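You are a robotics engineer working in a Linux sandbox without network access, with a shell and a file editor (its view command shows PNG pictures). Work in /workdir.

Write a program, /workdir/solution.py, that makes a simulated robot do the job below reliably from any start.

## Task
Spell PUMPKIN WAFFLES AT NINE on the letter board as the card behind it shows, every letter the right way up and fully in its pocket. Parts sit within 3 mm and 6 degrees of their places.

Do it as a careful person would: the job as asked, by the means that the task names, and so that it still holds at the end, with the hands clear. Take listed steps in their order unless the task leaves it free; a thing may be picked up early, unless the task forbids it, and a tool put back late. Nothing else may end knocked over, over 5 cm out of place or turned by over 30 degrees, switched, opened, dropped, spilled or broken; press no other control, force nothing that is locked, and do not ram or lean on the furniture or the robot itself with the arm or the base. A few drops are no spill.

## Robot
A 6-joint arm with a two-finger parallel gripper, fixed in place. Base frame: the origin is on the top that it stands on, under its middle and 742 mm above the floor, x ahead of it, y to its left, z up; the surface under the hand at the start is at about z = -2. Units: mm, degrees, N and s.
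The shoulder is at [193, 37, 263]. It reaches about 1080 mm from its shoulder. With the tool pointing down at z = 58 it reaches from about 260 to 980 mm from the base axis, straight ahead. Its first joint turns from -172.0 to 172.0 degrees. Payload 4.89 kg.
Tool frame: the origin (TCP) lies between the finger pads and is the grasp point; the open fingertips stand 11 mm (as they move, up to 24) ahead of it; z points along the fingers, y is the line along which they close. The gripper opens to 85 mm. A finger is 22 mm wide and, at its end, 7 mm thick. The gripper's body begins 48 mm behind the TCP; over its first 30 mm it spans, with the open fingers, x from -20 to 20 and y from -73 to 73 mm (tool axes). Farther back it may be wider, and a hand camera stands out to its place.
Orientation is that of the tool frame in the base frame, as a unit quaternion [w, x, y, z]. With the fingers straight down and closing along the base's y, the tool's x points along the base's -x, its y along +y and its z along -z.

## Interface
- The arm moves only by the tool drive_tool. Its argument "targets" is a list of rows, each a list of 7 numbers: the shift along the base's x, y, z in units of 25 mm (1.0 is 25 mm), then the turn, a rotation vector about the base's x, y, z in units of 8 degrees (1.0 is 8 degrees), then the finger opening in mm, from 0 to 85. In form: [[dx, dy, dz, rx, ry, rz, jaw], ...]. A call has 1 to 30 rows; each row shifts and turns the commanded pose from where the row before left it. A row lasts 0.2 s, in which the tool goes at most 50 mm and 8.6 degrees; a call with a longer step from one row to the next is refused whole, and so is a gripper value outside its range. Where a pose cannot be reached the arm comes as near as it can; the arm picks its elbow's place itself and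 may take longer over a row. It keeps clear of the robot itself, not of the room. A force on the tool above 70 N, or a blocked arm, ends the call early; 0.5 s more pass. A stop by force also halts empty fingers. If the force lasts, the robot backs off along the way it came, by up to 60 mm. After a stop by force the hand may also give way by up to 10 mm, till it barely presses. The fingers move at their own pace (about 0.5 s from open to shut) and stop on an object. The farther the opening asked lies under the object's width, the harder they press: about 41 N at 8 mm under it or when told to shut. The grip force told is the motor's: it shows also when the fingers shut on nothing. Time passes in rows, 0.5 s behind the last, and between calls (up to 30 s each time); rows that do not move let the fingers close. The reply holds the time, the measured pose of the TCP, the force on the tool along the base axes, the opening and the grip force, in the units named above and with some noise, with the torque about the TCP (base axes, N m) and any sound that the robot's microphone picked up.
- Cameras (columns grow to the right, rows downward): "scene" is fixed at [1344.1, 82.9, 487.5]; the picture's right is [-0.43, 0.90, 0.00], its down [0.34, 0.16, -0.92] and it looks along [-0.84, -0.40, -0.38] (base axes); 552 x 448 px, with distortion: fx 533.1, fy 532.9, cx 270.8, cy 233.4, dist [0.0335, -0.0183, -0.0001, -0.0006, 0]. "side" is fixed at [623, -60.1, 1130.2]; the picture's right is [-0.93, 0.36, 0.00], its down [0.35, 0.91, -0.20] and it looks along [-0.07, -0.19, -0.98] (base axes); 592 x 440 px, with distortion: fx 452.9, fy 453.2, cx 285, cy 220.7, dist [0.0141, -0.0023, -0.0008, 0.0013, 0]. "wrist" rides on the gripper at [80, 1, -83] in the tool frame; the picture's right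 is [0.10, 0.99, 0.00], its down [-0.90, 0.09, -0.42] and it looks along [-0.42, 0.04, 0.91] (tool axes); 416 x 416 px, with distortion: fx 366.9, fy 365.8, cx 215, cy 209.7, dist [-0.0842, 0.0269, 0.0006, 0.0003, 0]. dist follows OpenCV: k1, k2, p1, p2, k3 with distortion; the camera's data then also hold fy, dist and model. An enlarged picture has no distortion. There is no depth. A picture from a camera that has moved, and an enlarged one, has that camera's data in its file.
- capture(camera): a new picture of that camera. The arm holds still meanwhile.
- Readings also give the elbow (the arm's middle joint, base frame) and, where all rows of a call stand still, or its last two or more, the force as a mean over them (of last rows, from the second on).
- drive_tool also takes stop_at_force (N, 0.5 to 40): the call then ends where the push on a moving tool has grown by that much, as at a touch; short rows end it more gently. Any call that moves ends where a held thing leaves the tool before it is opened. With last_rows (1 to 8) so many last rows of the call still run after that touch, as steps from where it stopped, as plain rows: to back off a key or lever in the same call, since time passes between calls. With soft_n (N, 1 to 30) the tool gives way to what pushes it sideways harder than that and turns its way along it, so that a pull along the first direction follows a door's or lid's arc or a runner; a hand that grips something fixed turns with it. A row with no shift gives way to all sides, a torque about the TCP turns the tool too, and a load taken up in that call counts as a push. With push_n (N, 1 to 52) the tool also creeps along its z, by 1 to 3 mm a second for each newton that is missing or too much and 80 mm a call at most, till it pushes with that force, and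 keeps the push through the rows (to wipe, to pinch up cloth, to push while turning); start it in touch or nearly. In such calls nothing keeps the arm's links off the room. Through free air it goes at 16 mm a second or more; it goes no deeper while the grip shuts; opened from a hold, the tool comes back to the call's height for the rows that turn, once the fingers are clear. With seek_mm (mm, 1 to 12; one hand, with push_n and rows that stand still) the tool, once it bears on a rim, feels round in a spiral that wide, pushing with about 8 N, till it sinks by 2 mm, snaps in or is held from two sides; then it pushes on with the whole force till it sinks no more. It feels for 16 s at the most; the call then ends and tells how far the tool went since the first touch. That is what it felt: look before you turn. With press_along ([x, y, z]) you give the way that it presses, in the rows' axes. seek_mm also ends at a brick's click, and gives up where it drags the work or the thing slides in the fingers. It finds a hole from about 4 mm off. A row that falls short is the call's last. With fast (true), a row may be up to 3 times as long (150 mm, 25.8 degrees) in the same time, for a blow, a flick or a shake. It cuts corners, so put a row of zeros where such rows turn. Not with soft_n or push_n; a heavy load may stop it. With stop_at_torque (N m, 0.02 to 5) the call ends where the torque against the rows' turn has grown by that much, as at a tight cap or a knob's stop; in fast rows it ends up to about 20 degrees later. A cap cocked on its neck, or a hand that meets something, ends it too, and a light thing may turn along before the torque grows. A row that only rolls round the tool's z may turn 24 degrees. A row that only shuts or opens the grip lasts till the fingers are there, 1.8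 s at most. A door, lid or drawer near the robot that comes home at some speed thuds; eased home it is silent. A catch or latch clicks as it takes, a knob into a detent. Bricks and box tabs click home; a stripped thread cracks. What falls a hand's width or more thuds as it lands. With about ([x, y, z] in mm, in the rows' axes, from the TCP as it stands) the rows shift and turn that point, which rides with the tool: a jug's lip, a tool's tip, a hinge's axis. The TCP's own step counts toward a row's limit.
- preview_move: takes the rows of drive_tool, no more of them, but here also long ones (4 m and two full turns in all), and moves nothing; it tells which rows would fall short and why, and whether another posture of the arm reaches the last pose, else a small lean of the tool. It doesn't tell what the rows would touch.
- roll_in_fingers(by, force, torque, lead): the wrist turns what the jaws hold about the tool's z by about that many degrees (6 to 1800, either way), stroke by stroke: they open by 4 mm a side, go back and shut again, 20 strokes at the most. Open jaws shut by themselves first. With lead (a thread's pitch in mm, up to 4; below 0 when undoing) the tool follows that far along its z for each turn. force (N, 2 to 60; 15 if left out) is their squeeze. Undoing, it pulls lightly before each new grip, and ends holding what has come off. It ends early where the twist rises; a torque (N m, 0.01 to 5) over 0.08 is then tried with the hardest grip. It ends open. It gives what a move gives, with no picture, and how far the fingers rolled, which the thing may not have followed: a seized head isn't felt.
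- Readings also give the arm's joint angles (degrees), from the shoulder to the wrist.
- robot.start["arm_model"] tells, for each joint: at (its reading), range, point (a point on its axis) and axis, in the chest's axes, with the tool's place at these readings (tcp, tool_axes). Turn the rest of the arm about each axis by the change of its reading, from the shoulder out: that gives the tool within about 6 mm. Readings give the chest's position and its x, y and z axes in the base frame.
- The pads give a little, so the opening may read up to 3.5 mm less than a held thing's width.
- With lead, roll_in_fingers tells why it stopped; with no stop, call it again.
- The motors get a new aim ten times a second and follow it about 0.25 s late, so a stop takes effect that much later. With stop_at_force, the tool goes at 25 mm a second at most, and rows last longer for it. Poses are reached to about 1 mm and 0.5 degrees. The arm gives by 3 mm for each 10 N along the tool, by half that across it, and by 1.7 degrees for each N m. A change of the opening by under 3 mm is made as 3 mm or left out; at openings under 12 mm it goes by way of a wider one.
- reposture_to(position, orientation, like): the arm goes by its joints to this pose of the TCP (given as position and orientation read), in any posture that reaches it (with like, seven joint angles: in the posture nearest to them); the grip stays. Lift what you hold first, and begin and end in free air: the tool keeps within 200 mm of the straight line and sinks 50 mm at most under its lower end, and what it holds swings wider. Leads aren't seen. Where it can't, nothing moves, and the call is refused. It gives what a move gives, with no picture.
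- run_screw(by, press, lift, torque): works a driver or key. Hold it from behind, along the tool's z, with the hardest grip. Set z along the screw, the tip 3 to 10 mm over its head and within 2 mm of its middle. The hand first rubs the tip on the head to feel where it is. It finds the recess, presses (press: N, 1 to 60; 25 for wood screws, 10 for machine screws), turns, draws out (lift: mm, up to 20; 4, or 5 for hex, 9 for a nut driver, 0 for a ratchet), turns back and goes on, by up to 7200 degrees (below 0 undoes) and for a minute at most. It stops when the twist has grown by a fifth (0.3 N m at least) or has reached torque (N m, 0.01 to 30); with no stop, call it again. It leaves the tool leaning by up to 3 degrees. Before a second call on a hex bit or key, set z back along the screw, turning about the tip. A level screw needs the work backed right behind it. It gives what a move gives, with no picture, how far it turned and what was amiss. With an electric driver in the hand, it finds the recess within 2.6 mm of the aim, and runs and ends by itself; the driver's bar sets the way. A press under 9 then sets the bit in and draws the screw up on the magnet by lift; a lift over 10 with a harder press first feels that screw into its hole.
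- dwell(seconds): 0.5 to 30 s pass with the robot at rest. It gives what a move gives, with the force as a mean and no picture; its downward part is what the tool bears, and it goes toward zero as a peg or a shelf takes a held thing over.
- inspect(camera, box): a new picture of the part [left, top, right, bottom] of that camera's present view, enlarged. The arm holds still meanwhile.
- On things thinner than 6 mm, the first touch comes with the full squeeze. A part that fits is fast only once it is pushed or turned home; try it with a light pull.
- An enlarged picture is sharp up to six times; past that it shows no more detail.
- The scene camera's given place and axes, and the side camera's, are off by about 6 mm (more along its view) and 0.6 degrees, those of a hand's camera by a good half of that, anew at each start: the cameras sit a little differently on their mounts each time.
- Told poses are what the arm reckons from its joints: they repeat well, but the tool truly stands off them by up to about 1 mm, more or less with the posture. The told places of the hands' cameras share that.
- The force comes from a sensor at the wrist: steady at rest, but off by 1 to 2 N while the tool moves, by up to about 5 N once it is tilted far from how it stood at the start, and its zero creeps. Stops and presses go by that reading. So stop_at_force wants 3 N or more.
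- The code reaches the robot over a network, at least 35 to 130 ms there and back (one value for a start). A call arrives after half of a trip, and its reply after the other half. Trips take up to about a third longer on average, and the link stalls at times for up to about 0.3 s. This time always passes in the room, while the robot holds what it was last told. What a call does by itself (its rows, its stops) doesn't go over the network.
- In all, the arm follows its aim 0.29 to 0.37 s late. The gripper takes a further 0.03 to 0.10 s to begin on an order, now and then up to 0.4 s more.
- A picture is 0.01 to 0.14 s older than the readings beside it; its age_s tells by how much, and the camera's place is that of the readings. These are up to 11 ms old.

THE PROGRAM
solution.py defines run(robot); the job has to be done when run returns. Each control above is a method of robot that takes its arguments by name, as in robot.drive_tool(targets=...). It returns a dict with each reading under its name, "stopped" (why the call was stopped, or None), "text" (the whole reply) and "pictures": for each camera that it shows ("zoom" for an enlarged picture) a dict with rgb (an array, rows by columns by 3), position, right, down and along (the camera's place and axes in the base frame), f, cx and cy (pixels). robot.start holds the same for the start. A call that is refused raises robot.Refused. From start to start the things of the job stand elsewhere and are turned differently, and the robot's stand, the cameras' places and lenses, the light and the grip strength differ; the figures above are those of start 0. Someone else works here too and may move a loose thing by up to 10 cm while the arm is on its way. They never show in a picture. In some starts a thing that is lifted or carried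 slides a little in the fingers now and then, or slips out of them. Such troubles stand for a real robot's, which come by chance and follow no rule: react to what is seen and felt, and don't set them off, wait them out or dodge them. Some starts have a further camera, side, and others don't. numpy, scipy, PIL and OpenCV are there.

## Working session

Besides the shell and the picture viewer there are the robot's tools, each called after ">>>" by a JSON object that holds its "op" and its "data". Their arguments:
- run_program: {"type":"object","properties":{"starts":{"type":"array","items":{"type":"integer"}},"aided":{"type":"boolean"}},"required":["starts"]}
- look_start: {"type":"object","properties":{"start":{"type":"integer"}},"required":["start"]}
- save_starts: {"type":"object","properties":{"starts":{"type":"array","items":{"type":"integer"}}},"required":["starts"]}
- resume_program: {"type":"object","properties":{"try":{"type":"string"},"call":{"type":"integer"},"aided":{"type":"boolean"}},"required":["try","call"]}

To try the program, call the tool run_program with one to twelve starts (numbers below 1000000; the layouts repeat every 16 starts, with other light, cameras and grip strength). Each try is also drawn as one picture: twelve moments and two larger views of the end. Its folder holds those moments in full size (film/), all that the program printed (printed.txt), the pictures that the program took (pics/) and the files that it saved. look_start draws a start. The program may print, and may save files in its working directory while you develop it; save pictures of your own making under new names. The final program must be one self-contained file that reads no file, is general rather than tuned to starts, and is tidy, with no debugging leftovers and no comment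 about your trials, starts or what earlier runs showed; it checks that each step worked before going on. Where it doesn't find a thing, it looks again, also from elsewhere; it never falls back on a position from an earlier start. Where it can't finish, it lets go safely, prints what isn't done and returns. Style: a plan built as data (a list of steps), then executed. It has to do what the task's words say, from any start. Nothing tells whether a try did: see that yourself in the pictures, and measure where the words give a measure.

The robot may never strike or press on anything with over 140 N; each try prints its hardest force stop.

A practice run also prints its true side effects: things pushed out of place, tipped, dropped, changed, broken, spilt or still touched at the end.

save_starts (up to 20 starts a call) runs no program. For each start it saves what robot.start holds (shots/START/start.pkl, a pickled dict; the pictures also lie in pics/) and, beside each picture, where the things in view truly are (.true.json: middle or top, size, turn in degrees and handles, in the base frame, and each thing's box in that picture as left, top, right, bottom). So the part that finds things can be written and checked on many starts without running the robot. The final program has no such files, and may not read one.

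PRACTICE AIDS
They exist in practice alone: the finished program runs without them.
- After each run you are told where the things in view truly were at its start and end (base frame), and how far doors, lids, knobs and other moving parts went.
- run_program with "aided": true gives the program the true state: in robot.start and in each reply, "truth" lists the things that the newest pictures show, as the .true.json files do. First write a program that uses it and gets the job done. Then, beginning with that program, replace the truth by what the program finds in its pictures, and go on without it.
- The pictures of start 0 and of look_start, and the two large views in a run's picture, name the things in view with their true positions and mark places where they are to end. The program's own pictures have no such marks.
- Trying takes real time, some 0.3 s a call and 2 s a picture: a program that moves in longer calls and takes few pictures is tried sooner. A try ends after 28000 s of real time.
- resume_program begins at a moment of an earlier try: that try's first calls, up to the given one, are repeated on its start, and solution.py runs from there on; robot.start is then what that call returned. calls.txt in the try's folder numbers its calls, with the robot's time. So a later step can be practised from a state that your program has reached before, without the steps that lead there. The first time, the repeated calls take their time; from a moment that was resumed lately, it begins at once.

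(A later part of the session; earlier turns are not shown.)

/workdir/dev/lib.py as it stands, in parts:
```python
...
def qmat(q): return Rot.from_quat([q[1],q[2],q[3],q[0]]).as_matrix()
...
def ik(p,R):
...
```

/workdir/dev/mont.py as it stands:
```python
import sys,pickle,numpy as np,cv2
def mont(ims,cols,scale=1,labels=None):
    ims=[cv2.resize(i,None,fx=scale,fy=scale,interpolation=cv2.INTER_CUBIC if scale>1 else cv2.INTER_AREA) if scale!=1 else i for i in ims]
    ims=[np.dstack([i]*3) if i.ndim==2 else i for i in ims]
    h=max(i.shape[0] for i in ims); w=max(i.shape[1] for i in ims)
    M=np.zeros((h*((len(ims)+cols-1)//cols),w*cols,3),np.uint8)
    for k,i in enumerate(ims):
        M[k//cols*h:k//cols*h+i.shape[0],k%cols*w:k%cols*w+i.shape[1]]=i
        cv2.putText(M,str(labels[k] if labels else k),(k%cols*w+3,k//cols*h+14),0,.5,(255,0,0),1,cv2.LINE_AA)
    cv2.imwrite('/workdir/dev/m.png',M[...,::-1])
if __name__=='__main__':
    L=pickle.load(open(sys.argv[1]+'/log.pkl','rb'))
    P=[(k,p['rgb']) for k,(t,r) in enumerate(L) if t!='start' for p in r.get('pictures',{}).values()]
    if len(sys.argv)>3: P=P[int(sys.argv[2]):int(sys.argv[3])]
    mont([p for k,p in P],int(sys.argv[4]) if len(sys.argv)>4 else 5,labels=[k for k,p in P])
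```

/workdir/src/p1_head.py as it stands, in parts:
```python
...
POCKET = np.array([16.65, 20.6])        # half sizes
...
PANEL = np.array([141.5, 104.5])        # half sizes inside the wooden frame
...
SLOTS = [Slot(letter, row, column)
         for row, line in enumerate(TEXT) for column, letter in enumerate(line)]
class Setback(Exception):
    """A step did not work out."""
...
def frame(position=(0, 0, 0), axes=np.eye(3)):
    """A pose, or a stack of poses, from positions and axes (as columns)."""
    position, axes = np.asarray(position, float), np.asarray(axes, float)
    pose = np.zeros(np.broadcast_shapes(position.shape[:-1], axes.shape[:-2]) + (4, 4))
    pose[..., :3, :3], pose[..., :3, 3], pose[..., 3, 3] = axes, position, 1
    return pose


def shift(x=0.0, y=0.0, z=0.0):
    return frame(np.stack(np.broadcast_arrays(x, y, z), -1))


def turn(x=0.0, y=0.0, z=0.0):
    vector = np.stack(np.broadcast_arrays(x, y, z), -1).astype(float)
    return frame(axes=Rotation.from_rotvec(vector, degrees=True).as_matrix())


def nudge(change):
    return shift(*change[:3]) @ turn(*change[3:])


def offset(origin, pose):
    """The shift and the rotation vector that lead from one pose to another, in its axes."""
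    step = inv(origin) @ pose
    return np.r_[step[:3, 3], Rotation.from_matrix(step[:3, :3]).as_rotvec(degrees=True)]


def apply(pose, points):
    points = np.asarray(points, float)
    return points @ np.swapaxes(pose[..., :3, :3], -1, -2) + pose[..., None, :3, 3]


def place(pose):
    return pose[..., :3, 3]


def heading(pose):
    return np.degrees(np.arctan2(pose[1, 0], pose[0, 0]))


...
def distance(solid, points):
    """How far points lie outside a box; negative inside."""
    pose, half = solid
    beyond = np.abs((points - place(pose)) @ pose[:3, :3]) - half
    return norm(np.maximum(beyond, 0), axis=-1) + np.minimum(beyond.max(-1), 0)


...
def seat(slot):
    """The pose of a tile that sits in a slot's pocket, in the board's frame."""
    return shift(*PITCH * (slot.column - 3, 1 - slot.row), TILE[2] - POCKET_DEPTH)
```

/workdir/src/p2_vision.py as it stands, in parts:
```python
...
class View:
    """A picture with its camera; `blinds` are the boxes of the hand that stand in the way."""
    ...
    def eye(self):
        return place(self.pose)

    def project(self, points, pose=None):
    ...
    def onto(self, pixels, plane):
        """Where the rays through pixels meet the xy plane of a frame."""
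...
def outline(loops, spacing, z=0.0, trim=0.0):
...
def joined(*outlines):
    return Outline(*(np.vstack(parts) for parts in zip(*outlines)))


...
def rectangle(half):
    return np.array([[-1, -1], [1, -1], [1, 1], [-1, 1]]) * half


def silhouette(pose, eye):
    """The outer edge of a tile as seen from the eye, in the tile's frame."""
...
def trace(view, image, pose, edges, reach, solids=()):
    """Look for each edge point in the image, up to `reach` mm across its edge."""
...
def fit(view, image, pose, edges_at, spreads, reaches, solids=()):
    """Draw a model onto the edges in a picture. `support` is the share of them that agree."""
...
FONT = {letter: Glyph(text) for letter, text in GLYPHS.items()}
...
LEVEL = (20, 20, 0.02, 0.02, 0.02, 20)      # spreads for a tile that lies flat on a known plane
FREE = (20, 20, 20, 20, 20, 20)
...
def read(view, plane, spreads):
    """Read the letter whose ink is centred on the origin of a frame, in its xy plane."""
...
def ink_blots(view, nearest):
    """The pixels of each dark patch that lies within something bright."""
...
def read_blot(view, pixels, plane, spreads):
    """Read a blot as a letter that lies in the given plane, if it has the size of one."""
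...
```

View /workdir/dev/m.png

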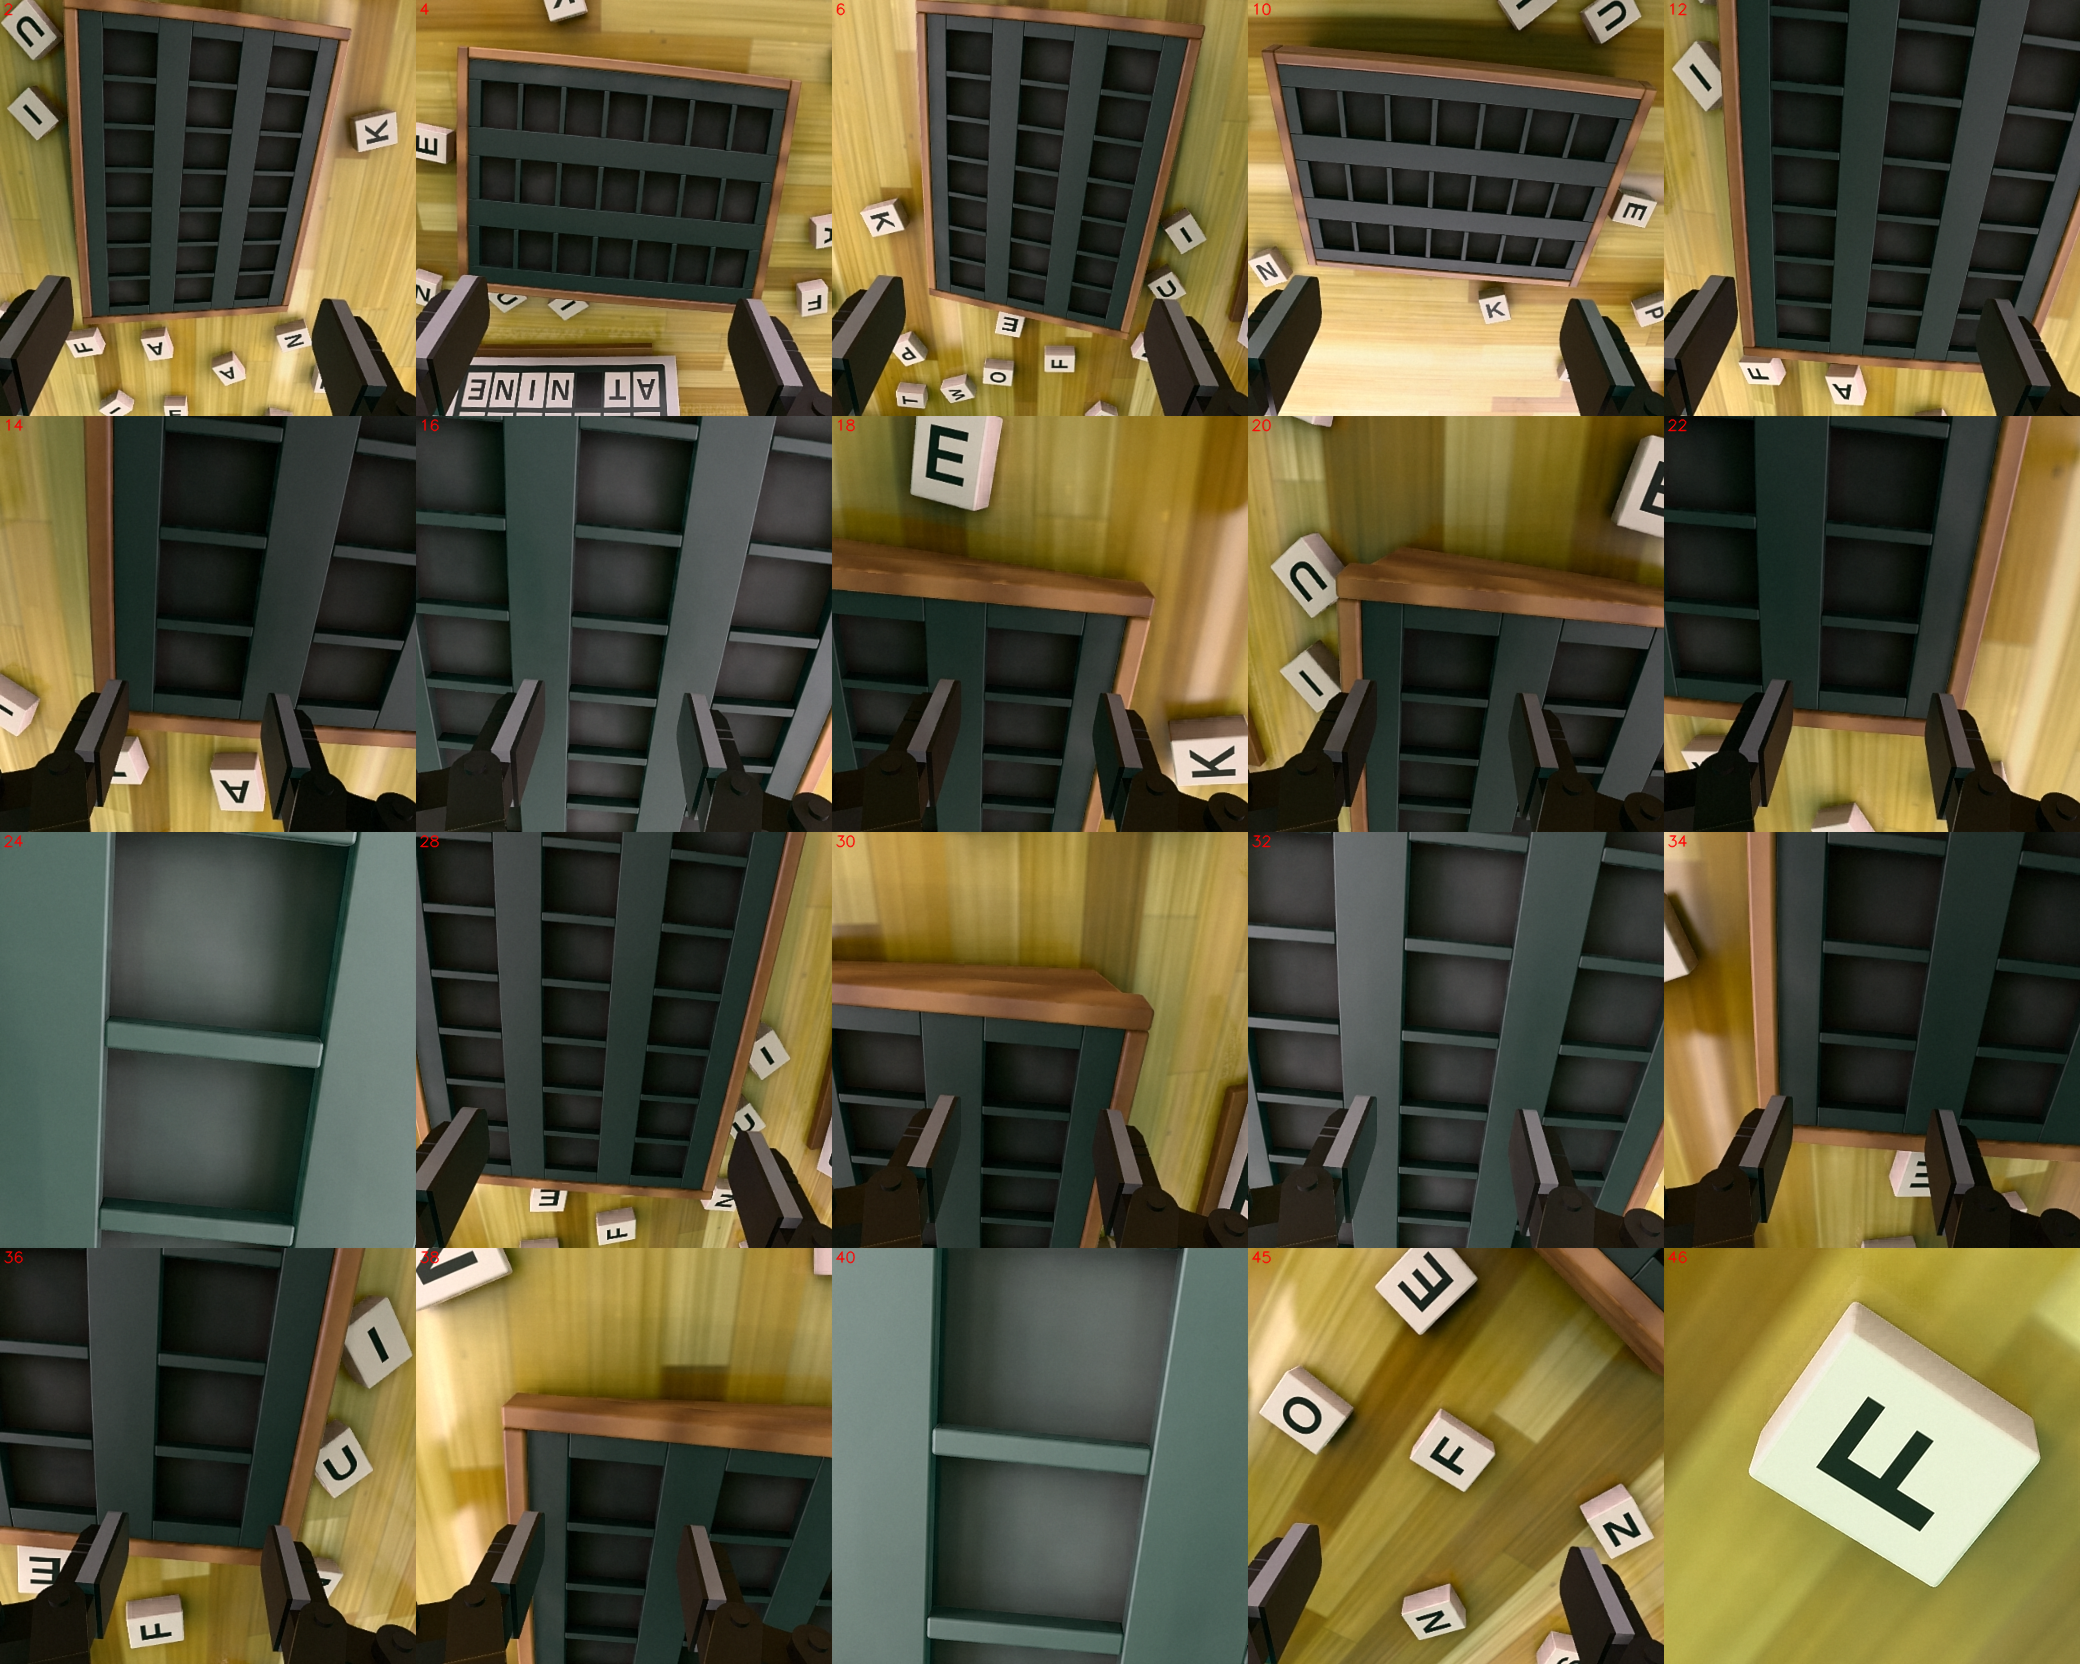

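```bash
cd /workdir; cat > dev/t2.py <<'EOF'
import sys,pickle,time,json; sys.path.insert(0,'dev')
exec(open('src/p1_head.py').read()+open('src/p2_vision.py').read())
from mont import mont
np.set_printoptions(suppress=True,precision=2,linewidth=200)
L=pickle.load(open('runs/005_start0/log.pkl','rb'))
mount=nudge([-3.62,-2.26,-7.65,-0.14,0.21,0.02])
plane=shift(z=16)
truth=json.load(open('shots/0/pics/000_scene.true.json'))['things']
ims=[]
for k,(tag,r) in enumerate(L):
    if tag!='cap' or k not in (2,4,6,10,12,45,49,53,57,61,65,69): continue
    v=View(r['pictures']['wrist'],mount); t=time.time()
    found=[]; nb=0
    for px in ink_blots(v,v.eye[2]-16):
        nb+=1
        c=v.onto(px.mean(0),plane)[0]
        if any(norm(c[:2]-place(f.pose)[:2])<15 for f in found): continue
        tile=read_blot(v,px,plane,LEVEL)
        if tile: found.append(tile)
    print(k,'blots',nb,'%.2fs'%(time.time()-t),'eye z',v.eye[2].round())
    im=cv2.resize(v.rgb.astype(np.uint8),None,fx=2,fy=2,interpolation=cv2.INTER_CUBIC)
    for f in found:
        tr=min(truth,key=lambda t:norm(np.array(t['centre'])-place(f.pose)))
        d=place(f.pose)-tr['centre']
        print('   ',f.letter,'%.2f'%f.score,'grain %.2f'%f.grain,tr['name'] if norm(d)<20 else '',d if norm(d)<20 else '', '%.1f'%((heading(f.pose)-tr['yaw']+180)%360-180) if norm(d)<20 else '')
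        for p in v.project(apply(f.pose,joined(FONT[f.letter].edges,silhouette(f.pose,v.eye)).points)): cv2.circle(im,tuple((p*2+.5).round().astype(int)),0,(255,0,0),-1)
    ims.append(im)
mont(ims[:6],3,.8)
EOF
python3 dev/t2.py
```

```text
2 blots 77 0.42s eye z 363.0
    U 0.99 grain 1.07 letter u tile [ 1.1  -0.05  0.  ] -0.0
    I 1.00 grain 1.09 letter i tile [ 1.35  0.28 -0.  ] 0.1
    K 1.00 grain 1.08 letter k tile [0.77 0.11 0.  ] 0.6
    N 0.98 grain 1.39   
    F 0.99 grain 1.46 letter f tile [2.1  0.41 0.  ] 0.2
    A 0.99 grain 1.40 letter a tile [2.59 0.59 0.  ] 0.9
    A 0.99 grain 1.48 letter a tile [3.   0.77 0.  ] 0.5
    I 0.99 grain 1.69   
4 blots 62 0.29s eye z 363.0
    F 0.99 grain 1.38 letter f tile [2.   0.46 0.  ] -0.8
    I 0.86 grain 1.82   
6 blots 93 0.50s eye z 363.0
    K 1.00 grain 1.19 letter k tile [ 0.75 -0.03  0.  ] 0.6
    I 0.99 grain 1.18 letter i tile [1.12 0.57 0.  ] -0.6
    U 0.87 grain 1.27 letter u tile [1.14 0.34 0.  ] -0.7
    E 0.97 grain 1.31 letter e tile [1.72 0.65 0.  ] -1.0
    P 0.95 grain 1.50 letter p tile [ 1.57 -0.39  0.  ] -0.1
    F 0.99 grain 1.44 letter f tile [1.39 0.37 0.  ] 0.7
    O 0.98 grain 1.51   
    W 0.96 grain 1.61 letter w tile [ 1.61 -0.05  0.  ] 0.6
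    T 0.97 grain 1.70 letter t tile [ 1.57 -0.59  0.  ] 0.7
10 blots 81 0.34s eye z 363.0
    U 0.99 grain 1.03 letter u tile [0.85 0.11 0.  ] -0.2
    E 0.99 grain 1.18 letter e tile [1.22 0.76 0.  ] -0.0
    N 0.99 grain 1.33   
    K 0.99 grain 1.27 letter k tile [0.75 0.29 0.  ] -0.3
    P 0.99 grain 1.43 letter p tile [ 0.81 -0.03  0.  ] -0.2
12 blots 77 0.37s eye z 262.0
    I 0.95 grain 0.86 letter i tile [1.1  0.77 0.  ] -0.1
    F 0.99 grain 1.21 letter f tile [1.65 0.82 0.  ] -0.4
    A 0.99 grain 1.13 letter a tile [2.34 0.89 0.  ] 0.7
45 blots 59 0.24s eye z 210.0
    E 0.99 grain 0.55 letter e tile [0.88 0.59 0.  ] -0.3
    O 1.00 grain 0.63   
    F 1.00 grain 0.61 letter f tile [0.35 0.27 0.  ] 0.2
    N 1.00 grain 0.73   
    N 1.00 grain 0.83 letter n tile [0.52 0.4  0.  ] -0.1
65 blots 53 0.25s eye z 210.0
    N 1.00 grain 0.67   
    U 0.99 grain 0.61 letter u tile [0.61 0.01 0.  ] -0.1
    I 1.00 grain 0.65 letter i tile [0.85 0.29 0.  ] 0.4
```

View /workdir/dev/m.png

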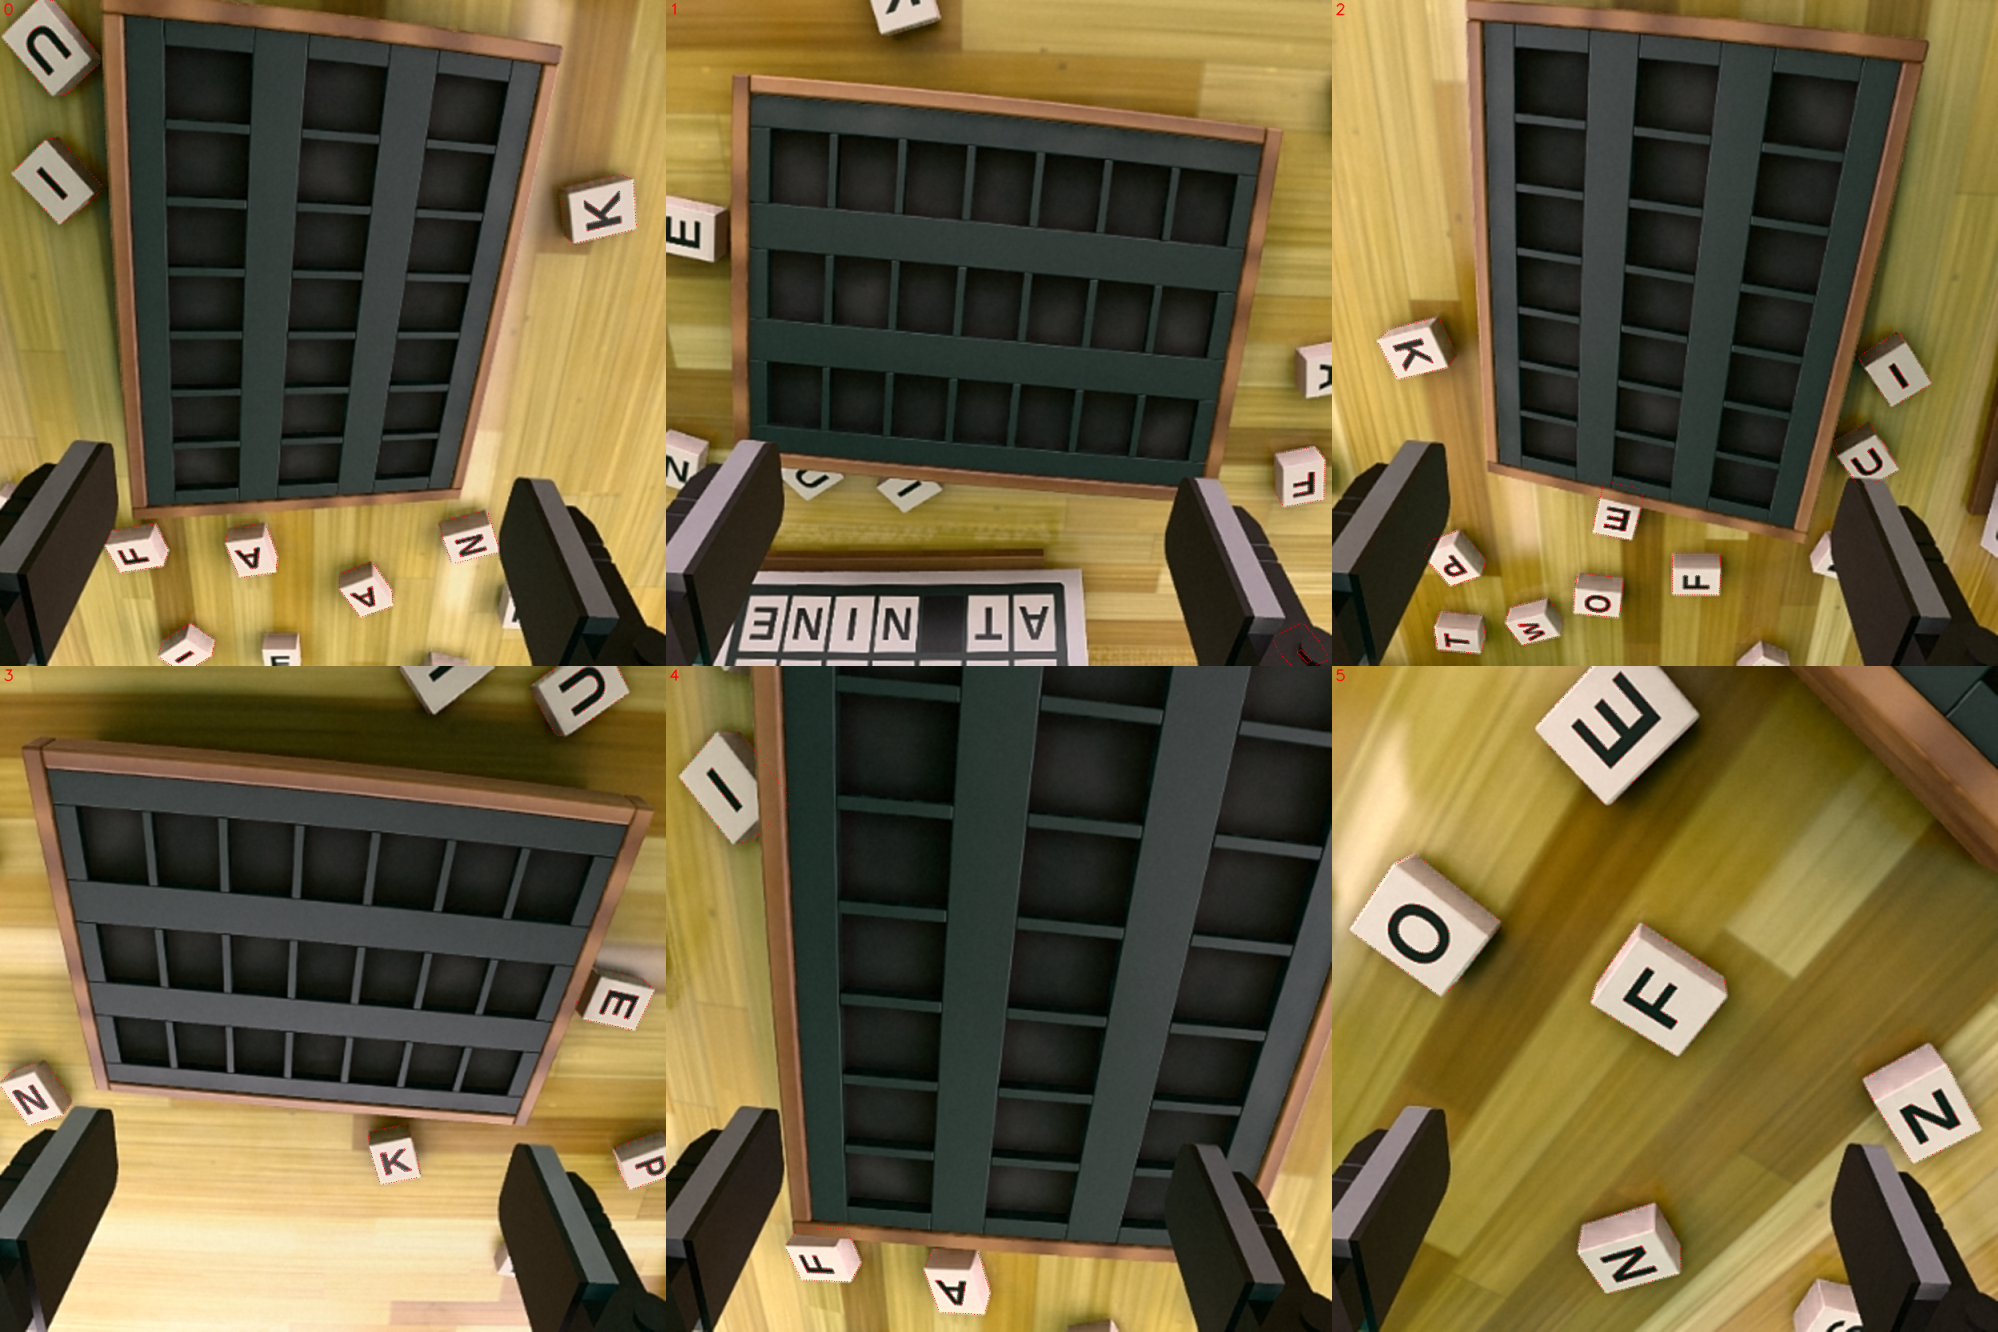

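```bash
cd /workdir; cat > dev/t3.py <<'EOF'
import sys,pickle,time,json; sys.path.insert(0,'dev')
exec(open('src/p1_head.py').read()+open('src/p2_vision.py').read())
from mont import mont
import lib
np.set_printoptions(suppress=True,precision=2,linewidth=200)
L=pickle.load(open('runs/005_start0/log.pkl','rb'))
mount=nudge([-3.62,-2.26,-7.65,-0.14,0.21,0.02])
B=shift(499.31,-371.64,48.45)@turn(z=170.31)@turn(x=11.94)
rims=outline([rectangle(POCKET)+place(seat(s))[:2] for s in SLOTS],4,trim=3)
rows=[]
for k in [2,4,6,10,12,14,16,18,20,22,28,30,32,34,36,38]:
    v=View(L[k][1]['pictures']['wrist'],mount)
    f=fit(v,v.grey,B,lambda p:rims,FREE,(4,2,1))
    print(k,'%.2f %.2f'%(f.support,f.error),offset(B,f.pose))
    fr=outline([rectangle(PANEL)],4,trim=6)
    t=trace(v,np.ascontiguousarray(v.rgb[...,0]),f.pose,fr,4)
    if len(t.points)==0: continue
    P=apply(inv(f.pose),v.onto(t.pixels,f.pose)); eye=apply(inv(f.pose),[v.eye])[0]
    for ax in (0,1):
        for s in (-1,1):
            m=np.isclose(t.points[:,ax],s*PANEL[ax])
            if m.sum()>8: rows.append((ax,s,(s*(PANEL[ax]*s-eye[ax]))/eye[2],np.median(P[m,ax])*s))
for r in sorted(rows,key=lambda r:(r[0],r[2])): print(np.array(r))
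for i in list(range(32))+[1000,1001,50003,777777]:
    s=pickle.load(open(f'shots/{i}/start.pkl','rb'))
    if i==0: print(s['arm_model'])
    J=np.array(s['joint angles']); q=lib.ik(np.array(s['position']),lib.qmat(s['orientation']))
    if i%4==0 or np.abs(q-J[[0,1,3,6]]).max()>.6: print(i,s['position'],J,q-J[[0,1,3,6]])
EOF
python3 dev/t3.py
cat > dev/t4.py <<'EOF'
import sys,pickle,time,json; sys.path.insert(0,'dev')
exec(open('src/p1_head.py').read()+open('src/p2_vision.py').read())
from mont import mont
ims=[]
for i in (0,1,2,3,5,9,12,14,21,25,1001,777777):
    s=pickle.load(open(f'shots/{i}/start.pkl','rb'))
    for cam in ('scene','side'):
        if cam not in s['pictures']: continue
        v=View(s['pictures'][cam]); S=3
        im=cv2.resize(s['pictures'][cam]['rgb'],None,fx=S,fy=S,interpolation=cv2.INTER_CUBIC)
        im=(255*(im/255.)**.6).astype(np.uint8)
        for z in (60,100): cv2.polylines(im,[(v.project(np.array([[-120,-215,z],[150,-215,z],[150,135,z],[-120,135,z.__float__()]]))*S+1).round().astype(np.int32)],True,(255,0,0),1)
        c=(v.project(np.array([60,-40,80.]))*S).astype(int); im=np.pad(im,((300,300),(300,300),(0,0)))
        c=np.clip(c,0,np.array(im.shape[1::-1])-601)
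        ims.append(im[c[1]+80:c[1]+520,c[0]+30:c[0]+570])
mont(ims[:16],4,.85)
EOF
python3 dev/t4.py
```

```text
2 1.00 0.15 [-0.11  0.07  0.23 -0.1   0.09 -0.01]
4 1.00 0.14 [-0.29 -0.1  -0.02  0.07  0.16 -0.04]
6 1.00 0.15 [-0.07 -0.26 -0.2   0.01  0.15 -0.06]
10 1.00 0.18 [-0.05 -0.01  0.21 -0.05  0.09 -0.03]
12 0.96 0.20 [ 0.07 -0.15  0.11 -0.03  0.09 -0.  ]
14 0.90 0.33 [ 0.26  0.29  0.21 -0.26  0.17  0.12]
16 0.78 0.26 [ 0.22  0.06  0.17 -0.09  0.08  0.05]
18 0.78 0.20 [ 0.43 -0.13  0.43 -0.06 -0.08 -0.03]
20 0.71 0.22 [ 0.75 -0.12  0.57  0.07 -0.09 -0.01]
22 0.99 0.26 [ 0.28 -0.08  0.52 -0.07 -0.2  -0.04]
28 0.96 0.19 [ 0.08 -0.16 -0.1  -0.04  0.14 -0.05]
30 0.74 0.22 [-0.56 -0.24  0.05  0.12  0.31 -0.04]
32 0.82 0.26 [ 0.21  0.01 -0.12 -0.02  0.09 -0.08]
34 0.98 0.27 [ 0.07 -0.04  0.48 -0.03  0.22 -0.04]
36 0.88 0.33 [ 0.04  0.2   0.32 -0.08  0.08 -0.07]
38 0.76 0.18 [-0.03 -0.05 -0.03  0.01  0.21 -0.07]
[  0.    -1.    -0.42 141.74]
[  0.    -1.    -0.41 141.62]
[  0.     1.    -0.41 141.58]
[  0.     1.    -0.41 141.62]
[  0.    -1.     0.04 142.52]
[  0.     1.     0.04 142.28]
[  0.    -1.     0.42 143.22]
[  0.     1.     0.43 142.61]
[  0.     1.     0.5  143.26]
[  0.    -1.     0.5  143.36]
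[  0.     1.     0.8  142.97]
[  0.    -1.     0.8  143.85]
[  0.   -1.    0.8 143.5]
[  0.     1.     0.81 142.52]
[  0.    -1.     0.88 143.98]
[  0.     1.     0.88 143.62]
[  0.    -1.     1.07 144.12]
[  0.     1.     1.07 143.79]
[  1.     1.    -0.31 105.13]
[  1.     1.     0.12 105.57]
[  1.     1.     0.13 105.58]
[  1.    -1.     0.13 106.01]
[  1.     1.     0.26 105.23]
[  1.     1.     0.26 105.2 ]
[  1.    -1.     0.26 106.55]
[  1.    -1.     0.27 106.37]
[  1.     1.     0.27 105.22]
[  1.     1.     0.28 105.13]
[  1.    -1.     0.28 106.45]
[  1.    -1.     0.29 106.58]
[  1.     1.     0.36 105.58]
[  1.     1.     0.37 105.61]
[  1.     1.     0.49 105.73]
[  1.    -1.     0.55 106.73]
[  1.    -1.     0.56 106.79]
[  1.    -1.     0.62 107.06]
[  1.    -1.     0.63 107.29]
[  1.     1.     0.76 105.72]
[  1.    -1.     0.76 107.29]
[  1.    -1.     1.06 107.85]
{'at': [-74.39, 2.47, 0.0, 114.04, 116.56, 89.97, -74.35], 'range': [[-170.0, 170.0], [-95.0, 112.0], [0.0, 0.0], [2.0, 164.0], [-66.0, 273.0], [-170.0, 170.0], [-175.0, 175.0]], 'point': [[60.0, 0.0, 0.0], [192.9, 37.1, 0.0], [192.9, 37.1, 0.0], [71.7, -15.7, 424.6], [166.1, -353.6, 249.7], [288.4, -319.4, 249.7], [315.4, -415.8, 149.8]], 'axis': [[0.0, 0.0, 1.0], [0.9631, 0.2692, 0.0], [0.0, 0.0, 0.0], [0.9631, 0.2692, 0.0], [-0.9631, -0.2692, 0.0], [-0.2692, 0.9631, -0.001], [0.0007, -0.0008, -1.0]], 'slides': [False, False, False, False, False, False, False], 'tcp': [315.5, -415.9, 7.8], 'tool_axes': [[-1.0, 0.0006, -0.0007], [0.0006, 1.0, -0.0008], [0.0007, -0.0008, -1.0]]}
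0 [315.5, -415.9, 270.8] [-74.4   2.5   0.  114.  116.6  90.  -74.4] [ 0.03 -0.01 -0.01  0.03]
4 [242.7, -370.2, 272.4] [-82.7  -8.6   0.  124.1 115.6  90.  -82.6] [ 0.04 -0.02  0.06  0.05]
8 [249.3, -503.1, 357.3] [-83.8   5.2   0.   97.7 102.9  90.  -83.9] [-0.01 -0.08  0.03  0.09]
12 [556.9, -2.0, 269.3] [-15.9   3.8   0.  112.8 116.5  90.  -15.9] [ 0.04  0.05 -0.04  0.04]
16 [441.0, 93.0, 269.2] [ -6.2 -11.6   0.  127.  115.4  90.   -6.2] [-0.06 -0.01  0.01 -0.06]
20 [409.2, -212.3, 300.2] [-50.5 -11.    0.  121.6 110.7  90.  -50.4] [ 0.05 -0.05  0.09 -0.05]
24 [470.7, -211.6, 312.8] [-44.1  -3.6   0.  113.4 109.8  90.1 -44.2] [ 0.03 -0.05 -0.    0.01]
28 [596.2, 146.8, 308.0] [  1.4   9.6   0.  100.1 109.6  90.    1.5] [-0.04 -0.   -0.04 -0.02]
1000 [222.5, -369.7, 329.8] [-85.5 -13.1   0.  118.7 105.6  90.1 -85.6] [-0.07 -0.08  0.05  0.03]
```

View /workdir/dev/m.png

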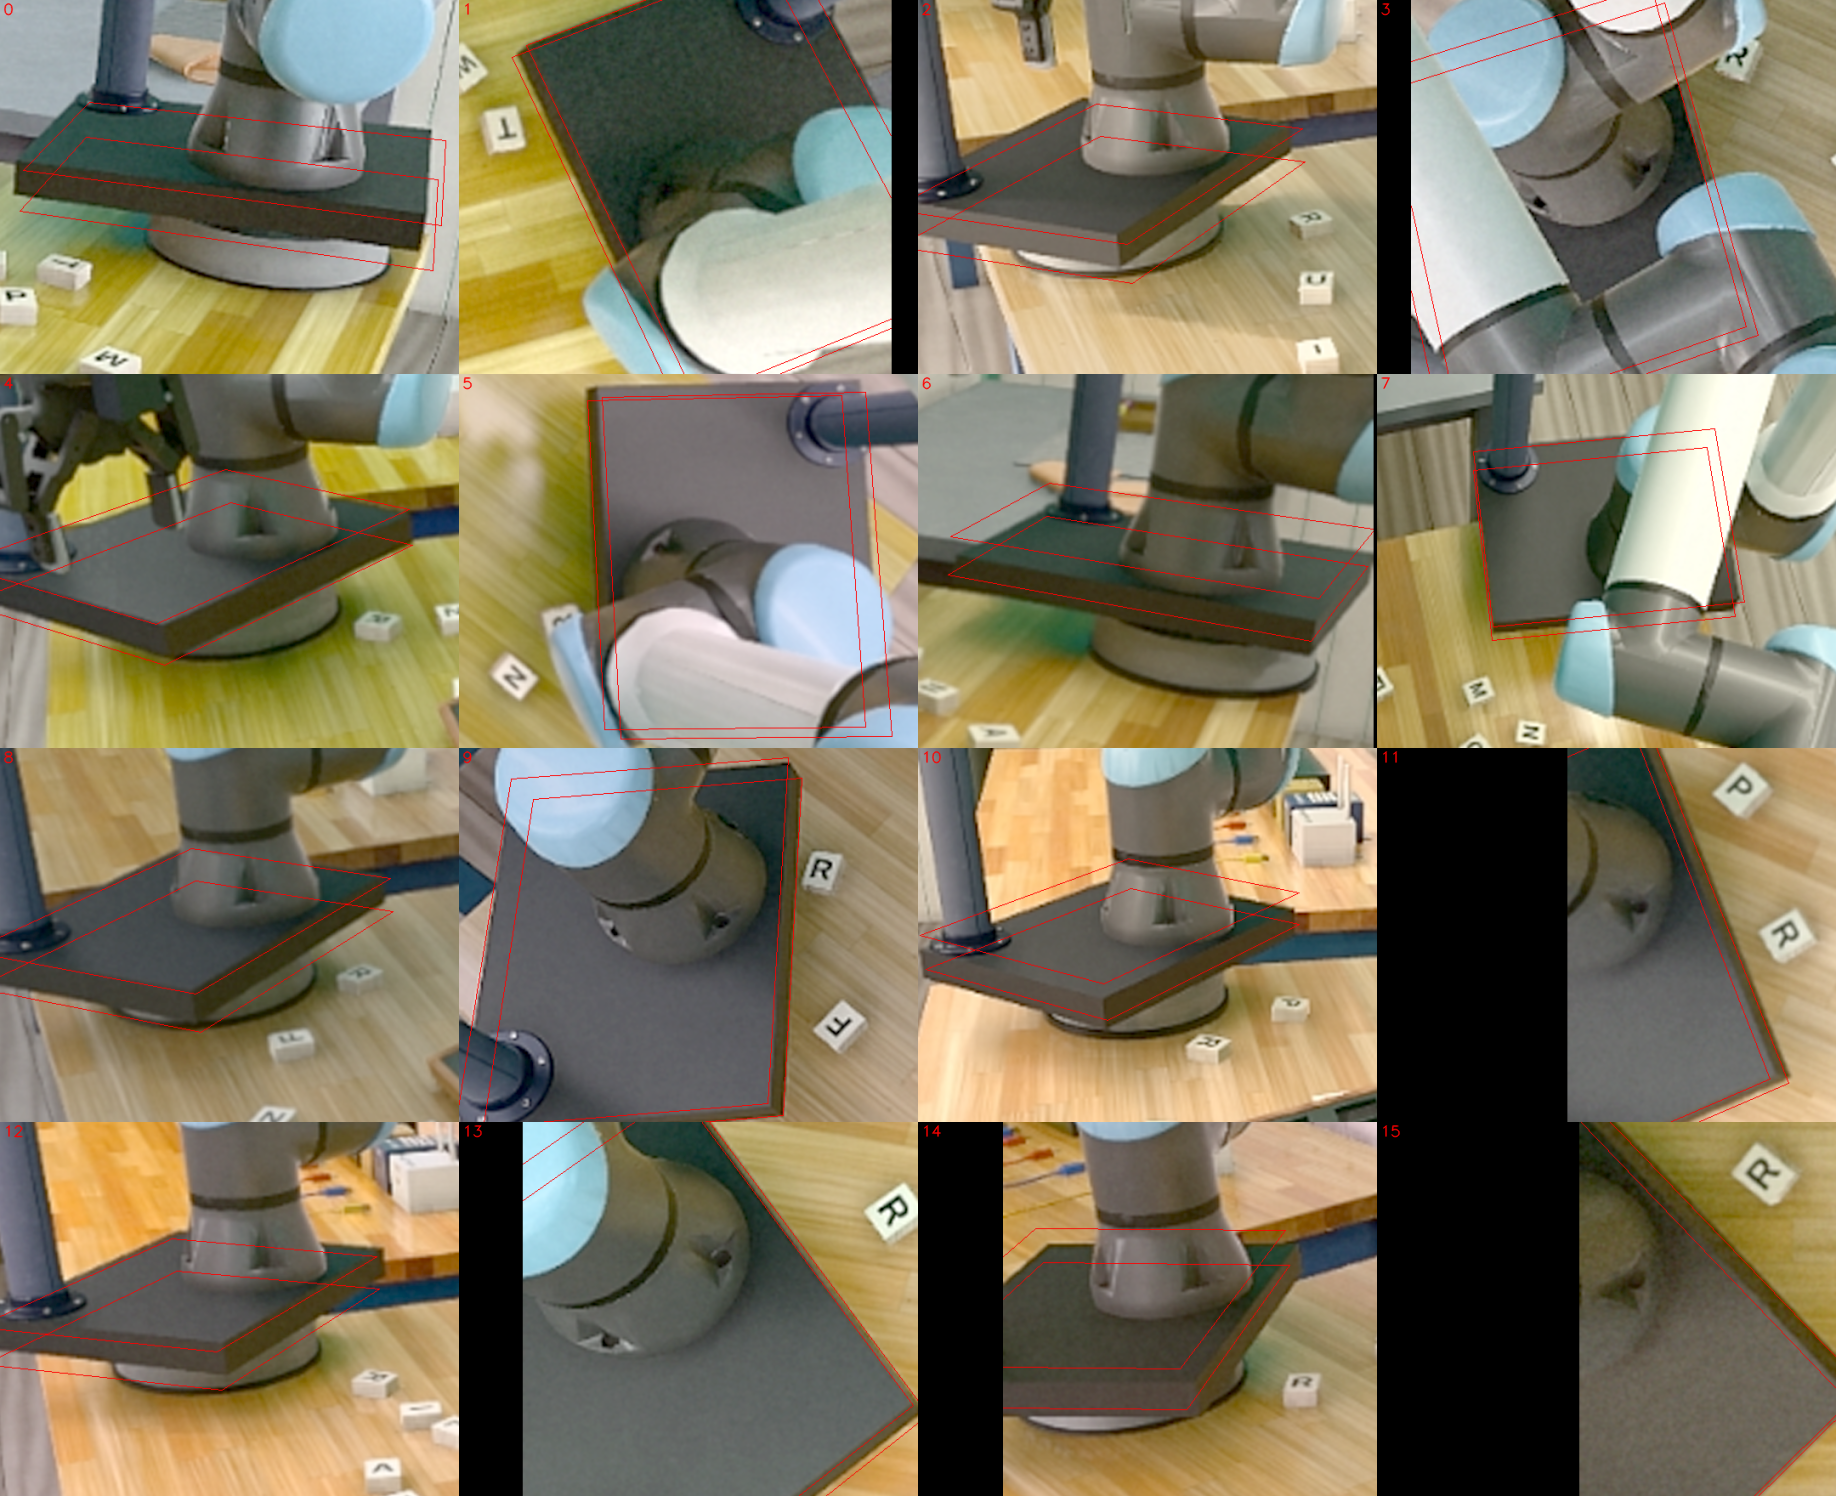

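```bash
cd /workdir; cat > src/p3_arm.py <<'EOF'

# ------------------------------------------------------------------ the robot's shape

SHOULDER = np.array([60.0, 0.0, 263.0])     # where the first two joint axes meet
UPPER_ARM, FOREARM = 425.0, 392.0
WRIST_SIDE, WRIST_LINK, HAND = 134.0, 100.0, 242.0
DOWN = turn(y=180)
STAND = [box(np.eye(4), (-120, -215, 65), (150, 135, 100)),
         box(np.eye(4), (-110, -100, 0), (110, 100, 65)),
         box(np.eye(4), (-10, -70, 100), (130, 70, 330)),
         box(np.eye(4), (-130, -205, 100), (-50, -125, 1200))]


def fingertip(jaw):
    """How far the fingertips stand ahead of the TCP at an opening."""
    return np.interp(jaw, (0, 20, 40, 50, 60, 70, 85), (23.8, 24, 22.3, 20.6, 18.7, 16.1, 11))


def hand_balls(jaw):
    """Balls (x, y, z, radius) that cover the hand and its camera, in the tool frame."""
    pad, tip = jaw / 2, fingertip(jaw)
    finger = [*((x, pad + 3.5, tip - 3.7, 4.2) for x in (-7.5, -2.5, 2.5, 7.5)),
              *((x, pad + 6.5, tip - back, 7.3) for x in (-4.5, 4.5) for back in (12, 22)),
              (0, pad + 9, tip - 35, 14), (0, pad + 13, tip - 52, 23),
              (0, pad / 2 + 25, tip - 74, 27), (0, 40, -78, 31)]
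    body = [(0, 0, -80, 38), (0, 0, -115, 45), (0, 0, -155, 45), (0, 0, -195, 48),
            (0, 0, -HAND, 60), (88, 0, -97, 28), (55, 0, -110, 26),
            (-44, 0, -100, 24), (-44, 0, -125, 24)]
    return np.vstack([finger, np.multiply(finger, (1, -1, 1, 1)), body])


def finger_boxes(tool, jaw):
    pad, tip = jaw / 2, fingertip(jaw)
    parts = [((-12, pad - 1, tip + 1), (12, pad + 15, tip - 42)),
             ((-21, pad - 4, tip - 36), (21, pad + 38, -80))]
    return [box(tool, np.multiply(low, (1, side, 1)), np.multiply(high, (1, side, 1)))
            for low, high in parts for side in (-1, 1)]


def posture(poses):
    """Coordinates that follow the joints: azimuth, span, TCP height, pitch, roll and spin."""
    x, y, _ = (place(poses) - HAND * poses[:, :3, 2] - SHOULDER).T
    span = np.sqrt(np.maximum(x * x + y * y - WRIST_SIDE ** 2, 0))
    azimuth = (np.degrees(np.arctan2(y, x) - np.arctan2(WRIST_SIDE, span)) + 180) % 360 - 180
    axes = (turn(z=-azimuth) @ poses @ DOWN)[:, :3, :3]
    return np.c_[azimuth, span, poses[:, 2, 3],
                 Rotation.from_matrix(axes).as_euler("YXZ", degrees=True)]


def posed(postures):
    azimuth, span, height = postures[:, :3].T
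    axes = Rotation.from_euler("YXZ", postures[:, 3:], degrees=True).as_matrix()
    poses = (shift(*SHOULDER) @ turn(z=azimuth) @ shift(span, WRIST_SIDE) @ frame(axes=axes)
             @ DOWN @ shift(z=HAND))
    poses[:, 2, 3] = height
    return poses


def skeleton(poses):
    """Which poses the arm reaches, and balls that cover its links there."""
    azimuth, span, _, pitch, roll, spin = posture(poses).T
    ahead = span - WRIST_LINK * np.cos(np.radians(pitch))
    above = (poses[:, 2, 3] - HAND * poses[:, 2, 2] - SHOULDER[2]
             + WRIST_LINK * np.sin(np.radians(pitch)))
    stretch = np.hypot(ahead, above)
    bend = (UPPER_ARM ** 2 + stretch ** 2 - FOREARM ** 2) / (2 * UPPER_ARM * stretch)
    rise = np.arctan2(above, ahead) + np.arccos(np.clip(bend, -1, 1))
    reached = ((190 < stretch) & (stretch < UPPER_ARM + FOREARM - 7) & (ahead > 120)
               & (np.abs(azimuth) < 165) & (np.abs(spin) < 171) & (np.abs(roll) < 66))
    wrist = np.c_[ahead, 0 * ahead, above][:, None]
    elbow = UPPER_ARM * np.c_[np.cos(rise), 0 * rise, np.sin(rise)][:, None]
    share, side, radii = np.array([(0, 134, 58), (0, 70, 50), (0, 7, 58), (0.18, 7, 48),
                                   (0.36, 7, 48), (0.54, 7, 48), (0.75, 7, 55), (1, 7, 75),
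                                   (1, 138, 80)]).T
    centres = wrist + share[:, None] * (elbow - wrist) + np.outer(side, (0, 1, 0))
    return reached, apply(shift(*SHOULDER) @ turn(z=azimuth), centres), radii


def clearance(poses, balls, solids):
    """The least gap between the robot and the solids at each pose; negative out of reach."""
    reached, links, radii = skeleton(poses)
    centres = np.concatenate([apply(poses, balls[:, :3]), links], 1)[reached]
    radii = np.r_[balls[:, 3], radii]
    gaps = np.full(len(poses), -1000.0)
    gaps[reached] = np.min([(distance(solid, centres) - radii).min(1) for solid in solids], 0)
    return gaps


# ------------------------------------------------------------------ moving

def blend(start, end, shares):
    """Poses on the straight way between two poses."""
    steps = np.multiply.outer(shares, offset(start, end))
    return start @ shift(*steps.T[:3]) @ turn(*steps.T[3:])


def line(start, end, step):
    change = offset(start, end)
    count = int(max(norm(change[:3]) / step, norm(change[3:]) / 4)) + 1
    return blend(start, end, np.arange(1, count + 1) / count)


def glide(start, end):
    """Poses, a row apart, that lead evenly from one posture to another and ease in and out."""
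    first, last = posture(np.array([start, end]))
    shares = np.linspace(0, 1, 25)
    poses = posed(first + np.outer(shares, last - first))
    turns = Rotation.from_matrix((inv(poses[:-1]) @ poses[1:])[:, :3, :3]).magnitude()
    rows = np.maximum(norm(np.diff(place(poses), axis=0), axis=1) / 42, np.degrees(turns) / 7.8)
    rows = np.r_[0, np.cumsum(rows + 1e-6)]
    if rows[-1] < 0.01:
        return np.array([end])
    steps = np.r_[0.5, np.ones(int(rows[-1])), 0.5]
    shares = np.interp(np.cumsum(steps) / steps.sum() * rows[-1], rows, shares)
    return posed(first + np.outer(shares, last - first))


def route(start, goal, hub, balls, solids):
    """The best clear way among those that rise, cross over (if need be by the hub) and sink."""
    def raised(pose, height):
        return shift(z=max(0, height - pose[2, 3])) @ pose

    ends = clearance(np.array([start, goal]), balls, solids)
    least = min(12, ends.min() - 2)
    ways = []
    for detour in (False, True):
        for height in (0, 110, 150, 200, 260, 330):
            middle = posture(np.array([hub]))
            middle[0, 2] = max(height, 150)
            middle[0, 5] = np.clip(posture(np.array([start, goal]))[:, 5].mean(), -160, 160)
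            for lifts in ((1, 1), (1, 0), (0, 1), (0, 0))[:4 if detour or height else 1]:
                corners = [start, raised(start, height * lifts[0]), *posed(middle)[:detour],
                           raised(goal, height * lifts[1]), goal]
                way = np.concatenate([glide(a, b) for a, b in zip(corners, corners[1:])
                                      if a is start or not np.allclose(a, b)])
                gaps = clearance(way, balls, solids)
                if gaps.min() > least:
                    ways.append((len(way) + np.maximum(30 - gaps, 0).sum() / 4, way))
            if len(ways) > 3:
                break
        if ways and ends[1] > -500:
            return min(ways, key=lambda entry: entry[0])[1]
    raise Setback("there is no clear way")


class Arm:
    """The robot's controls in terms of poses. `aim` follows the pose that was commanded."""

    def __init__(self, robot):
        self.robot = robot
        self.mount = np.eye(4)      # the hand camera's true pose in its told frame
        self.read(robot.start)
        self.aim, self.jaw = self.pose, 85.0

    def read(self, reply):
        axes = Rotation.from_quat(np.roll(reply["orientation"], -1)).as_matrix()
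        self.pose = frame(reply["position"], axes)
        self.width, self.stopped = reply["grip_width"], reply.get("stopped")

    def rows(self, poses):
        rows, at = [], self.aim
        for pose in poses:
            step = np.round(place(pose) - place(at), 1)
            twist = Rotation.from_matrix((pose @ inv(at))[:3, :3]).as_rotvec(degrees=True).round(1)
            at = frame(place(at) + step, (turn(*twist) @ at)[:3, :3])
            rows.append([*(step / 25).tolist(), *(twist / 8).tolist(), float(self.jaw)])
        return rows

    def drive(self, poses, **options):
        """Go through poses that are a row apart; tell whether nothing stopped the arm."""
        for part in np.array_split(np.array(poses), -(-len(poses) // 30)):
            self.read(self.robot.drive_tool(targets=self.rows(part), **options))
            if self.stopped or "seek_mm" in options:
                self.aim = self.pose
                return False
            self.aim = blend(part[-1], self.pose, 0.5)
        return True

    def grip(self, jaw):
        self.jaw = jaw
        self.drive([self.aim, self.aim])

    def look(self):
        picture = self.robot.capture(camera="wrist")["pictures"]["wrist"]
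        return View(picture, self.mount, finger_boxes(self.pose, self.width))
EOF
cat > dev/build.py <<'EOF'
import sys
parts=['p1_head','p2_vision','p3_arm','p4_job']
mode=sys.argv[1] if len(sys.argv)>1 else 'dev'
if mode.endswith('.py'): parts=parts[:3]
src='\n'.join(open(f'/workdir/src/{p}.py').read().strip('\n')+'\n\n' for p in parts).rstrip('\n')+'\n'
if mode.endswith('.py'): src+='\n\n'+open(mode).read()
if mode=='dev': src+='\n\n'+open('/workdir/dev/wrap.py').read()
open('/workdir/solution.py','w').write(src)
print(len(src.splitlines()),'lines')
EOF
cat > dev/e1.py <<'EOF'
def run(robot):
    import pickle
    a=Arm(robot); out=[]; rng=np.random.default_rng(0)
    mid=posed(np.array([[-20,420,200,0,0,0.]]))[0]
    print(a.drive(glide(a.aim,mid)), offset(mid,a.pose).round(2))
    first=True
    for k in range(260):
        if k<200:
            q=[rng.uniform(-90,30),rng.uniform(110,330),rng.uniform(25,70),rng.uniform(-10,60),rng.uniform(-45,45),rng.uniform(-170,170)]
        else:
            q=[rng.uniform(-60,10),rng.uniform(830,920),rng.uniform(25,70),rng.uniform(-60,0),rng.uniform(-50,50),rng.uniform(-170,170)]
        P=posed(np.array([q])); 
        way=posed(posture(a.aim[None])+np.outer(np.linspace(0,1,9)[1:],posture(P)-posture(a.aim[None])))
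        try: r=robot.preview_move(targets=a.rows(way))
        except robot.Refused as e: r={'text':'REFUSED '+str(e)}
        out.append((q,r))
    pickle.dump(out,open('prev.pkl','wb'))
    print(out[0][1])
EOF
python3 dev/build.py dev/e1.py
```

```text
746 lines
```

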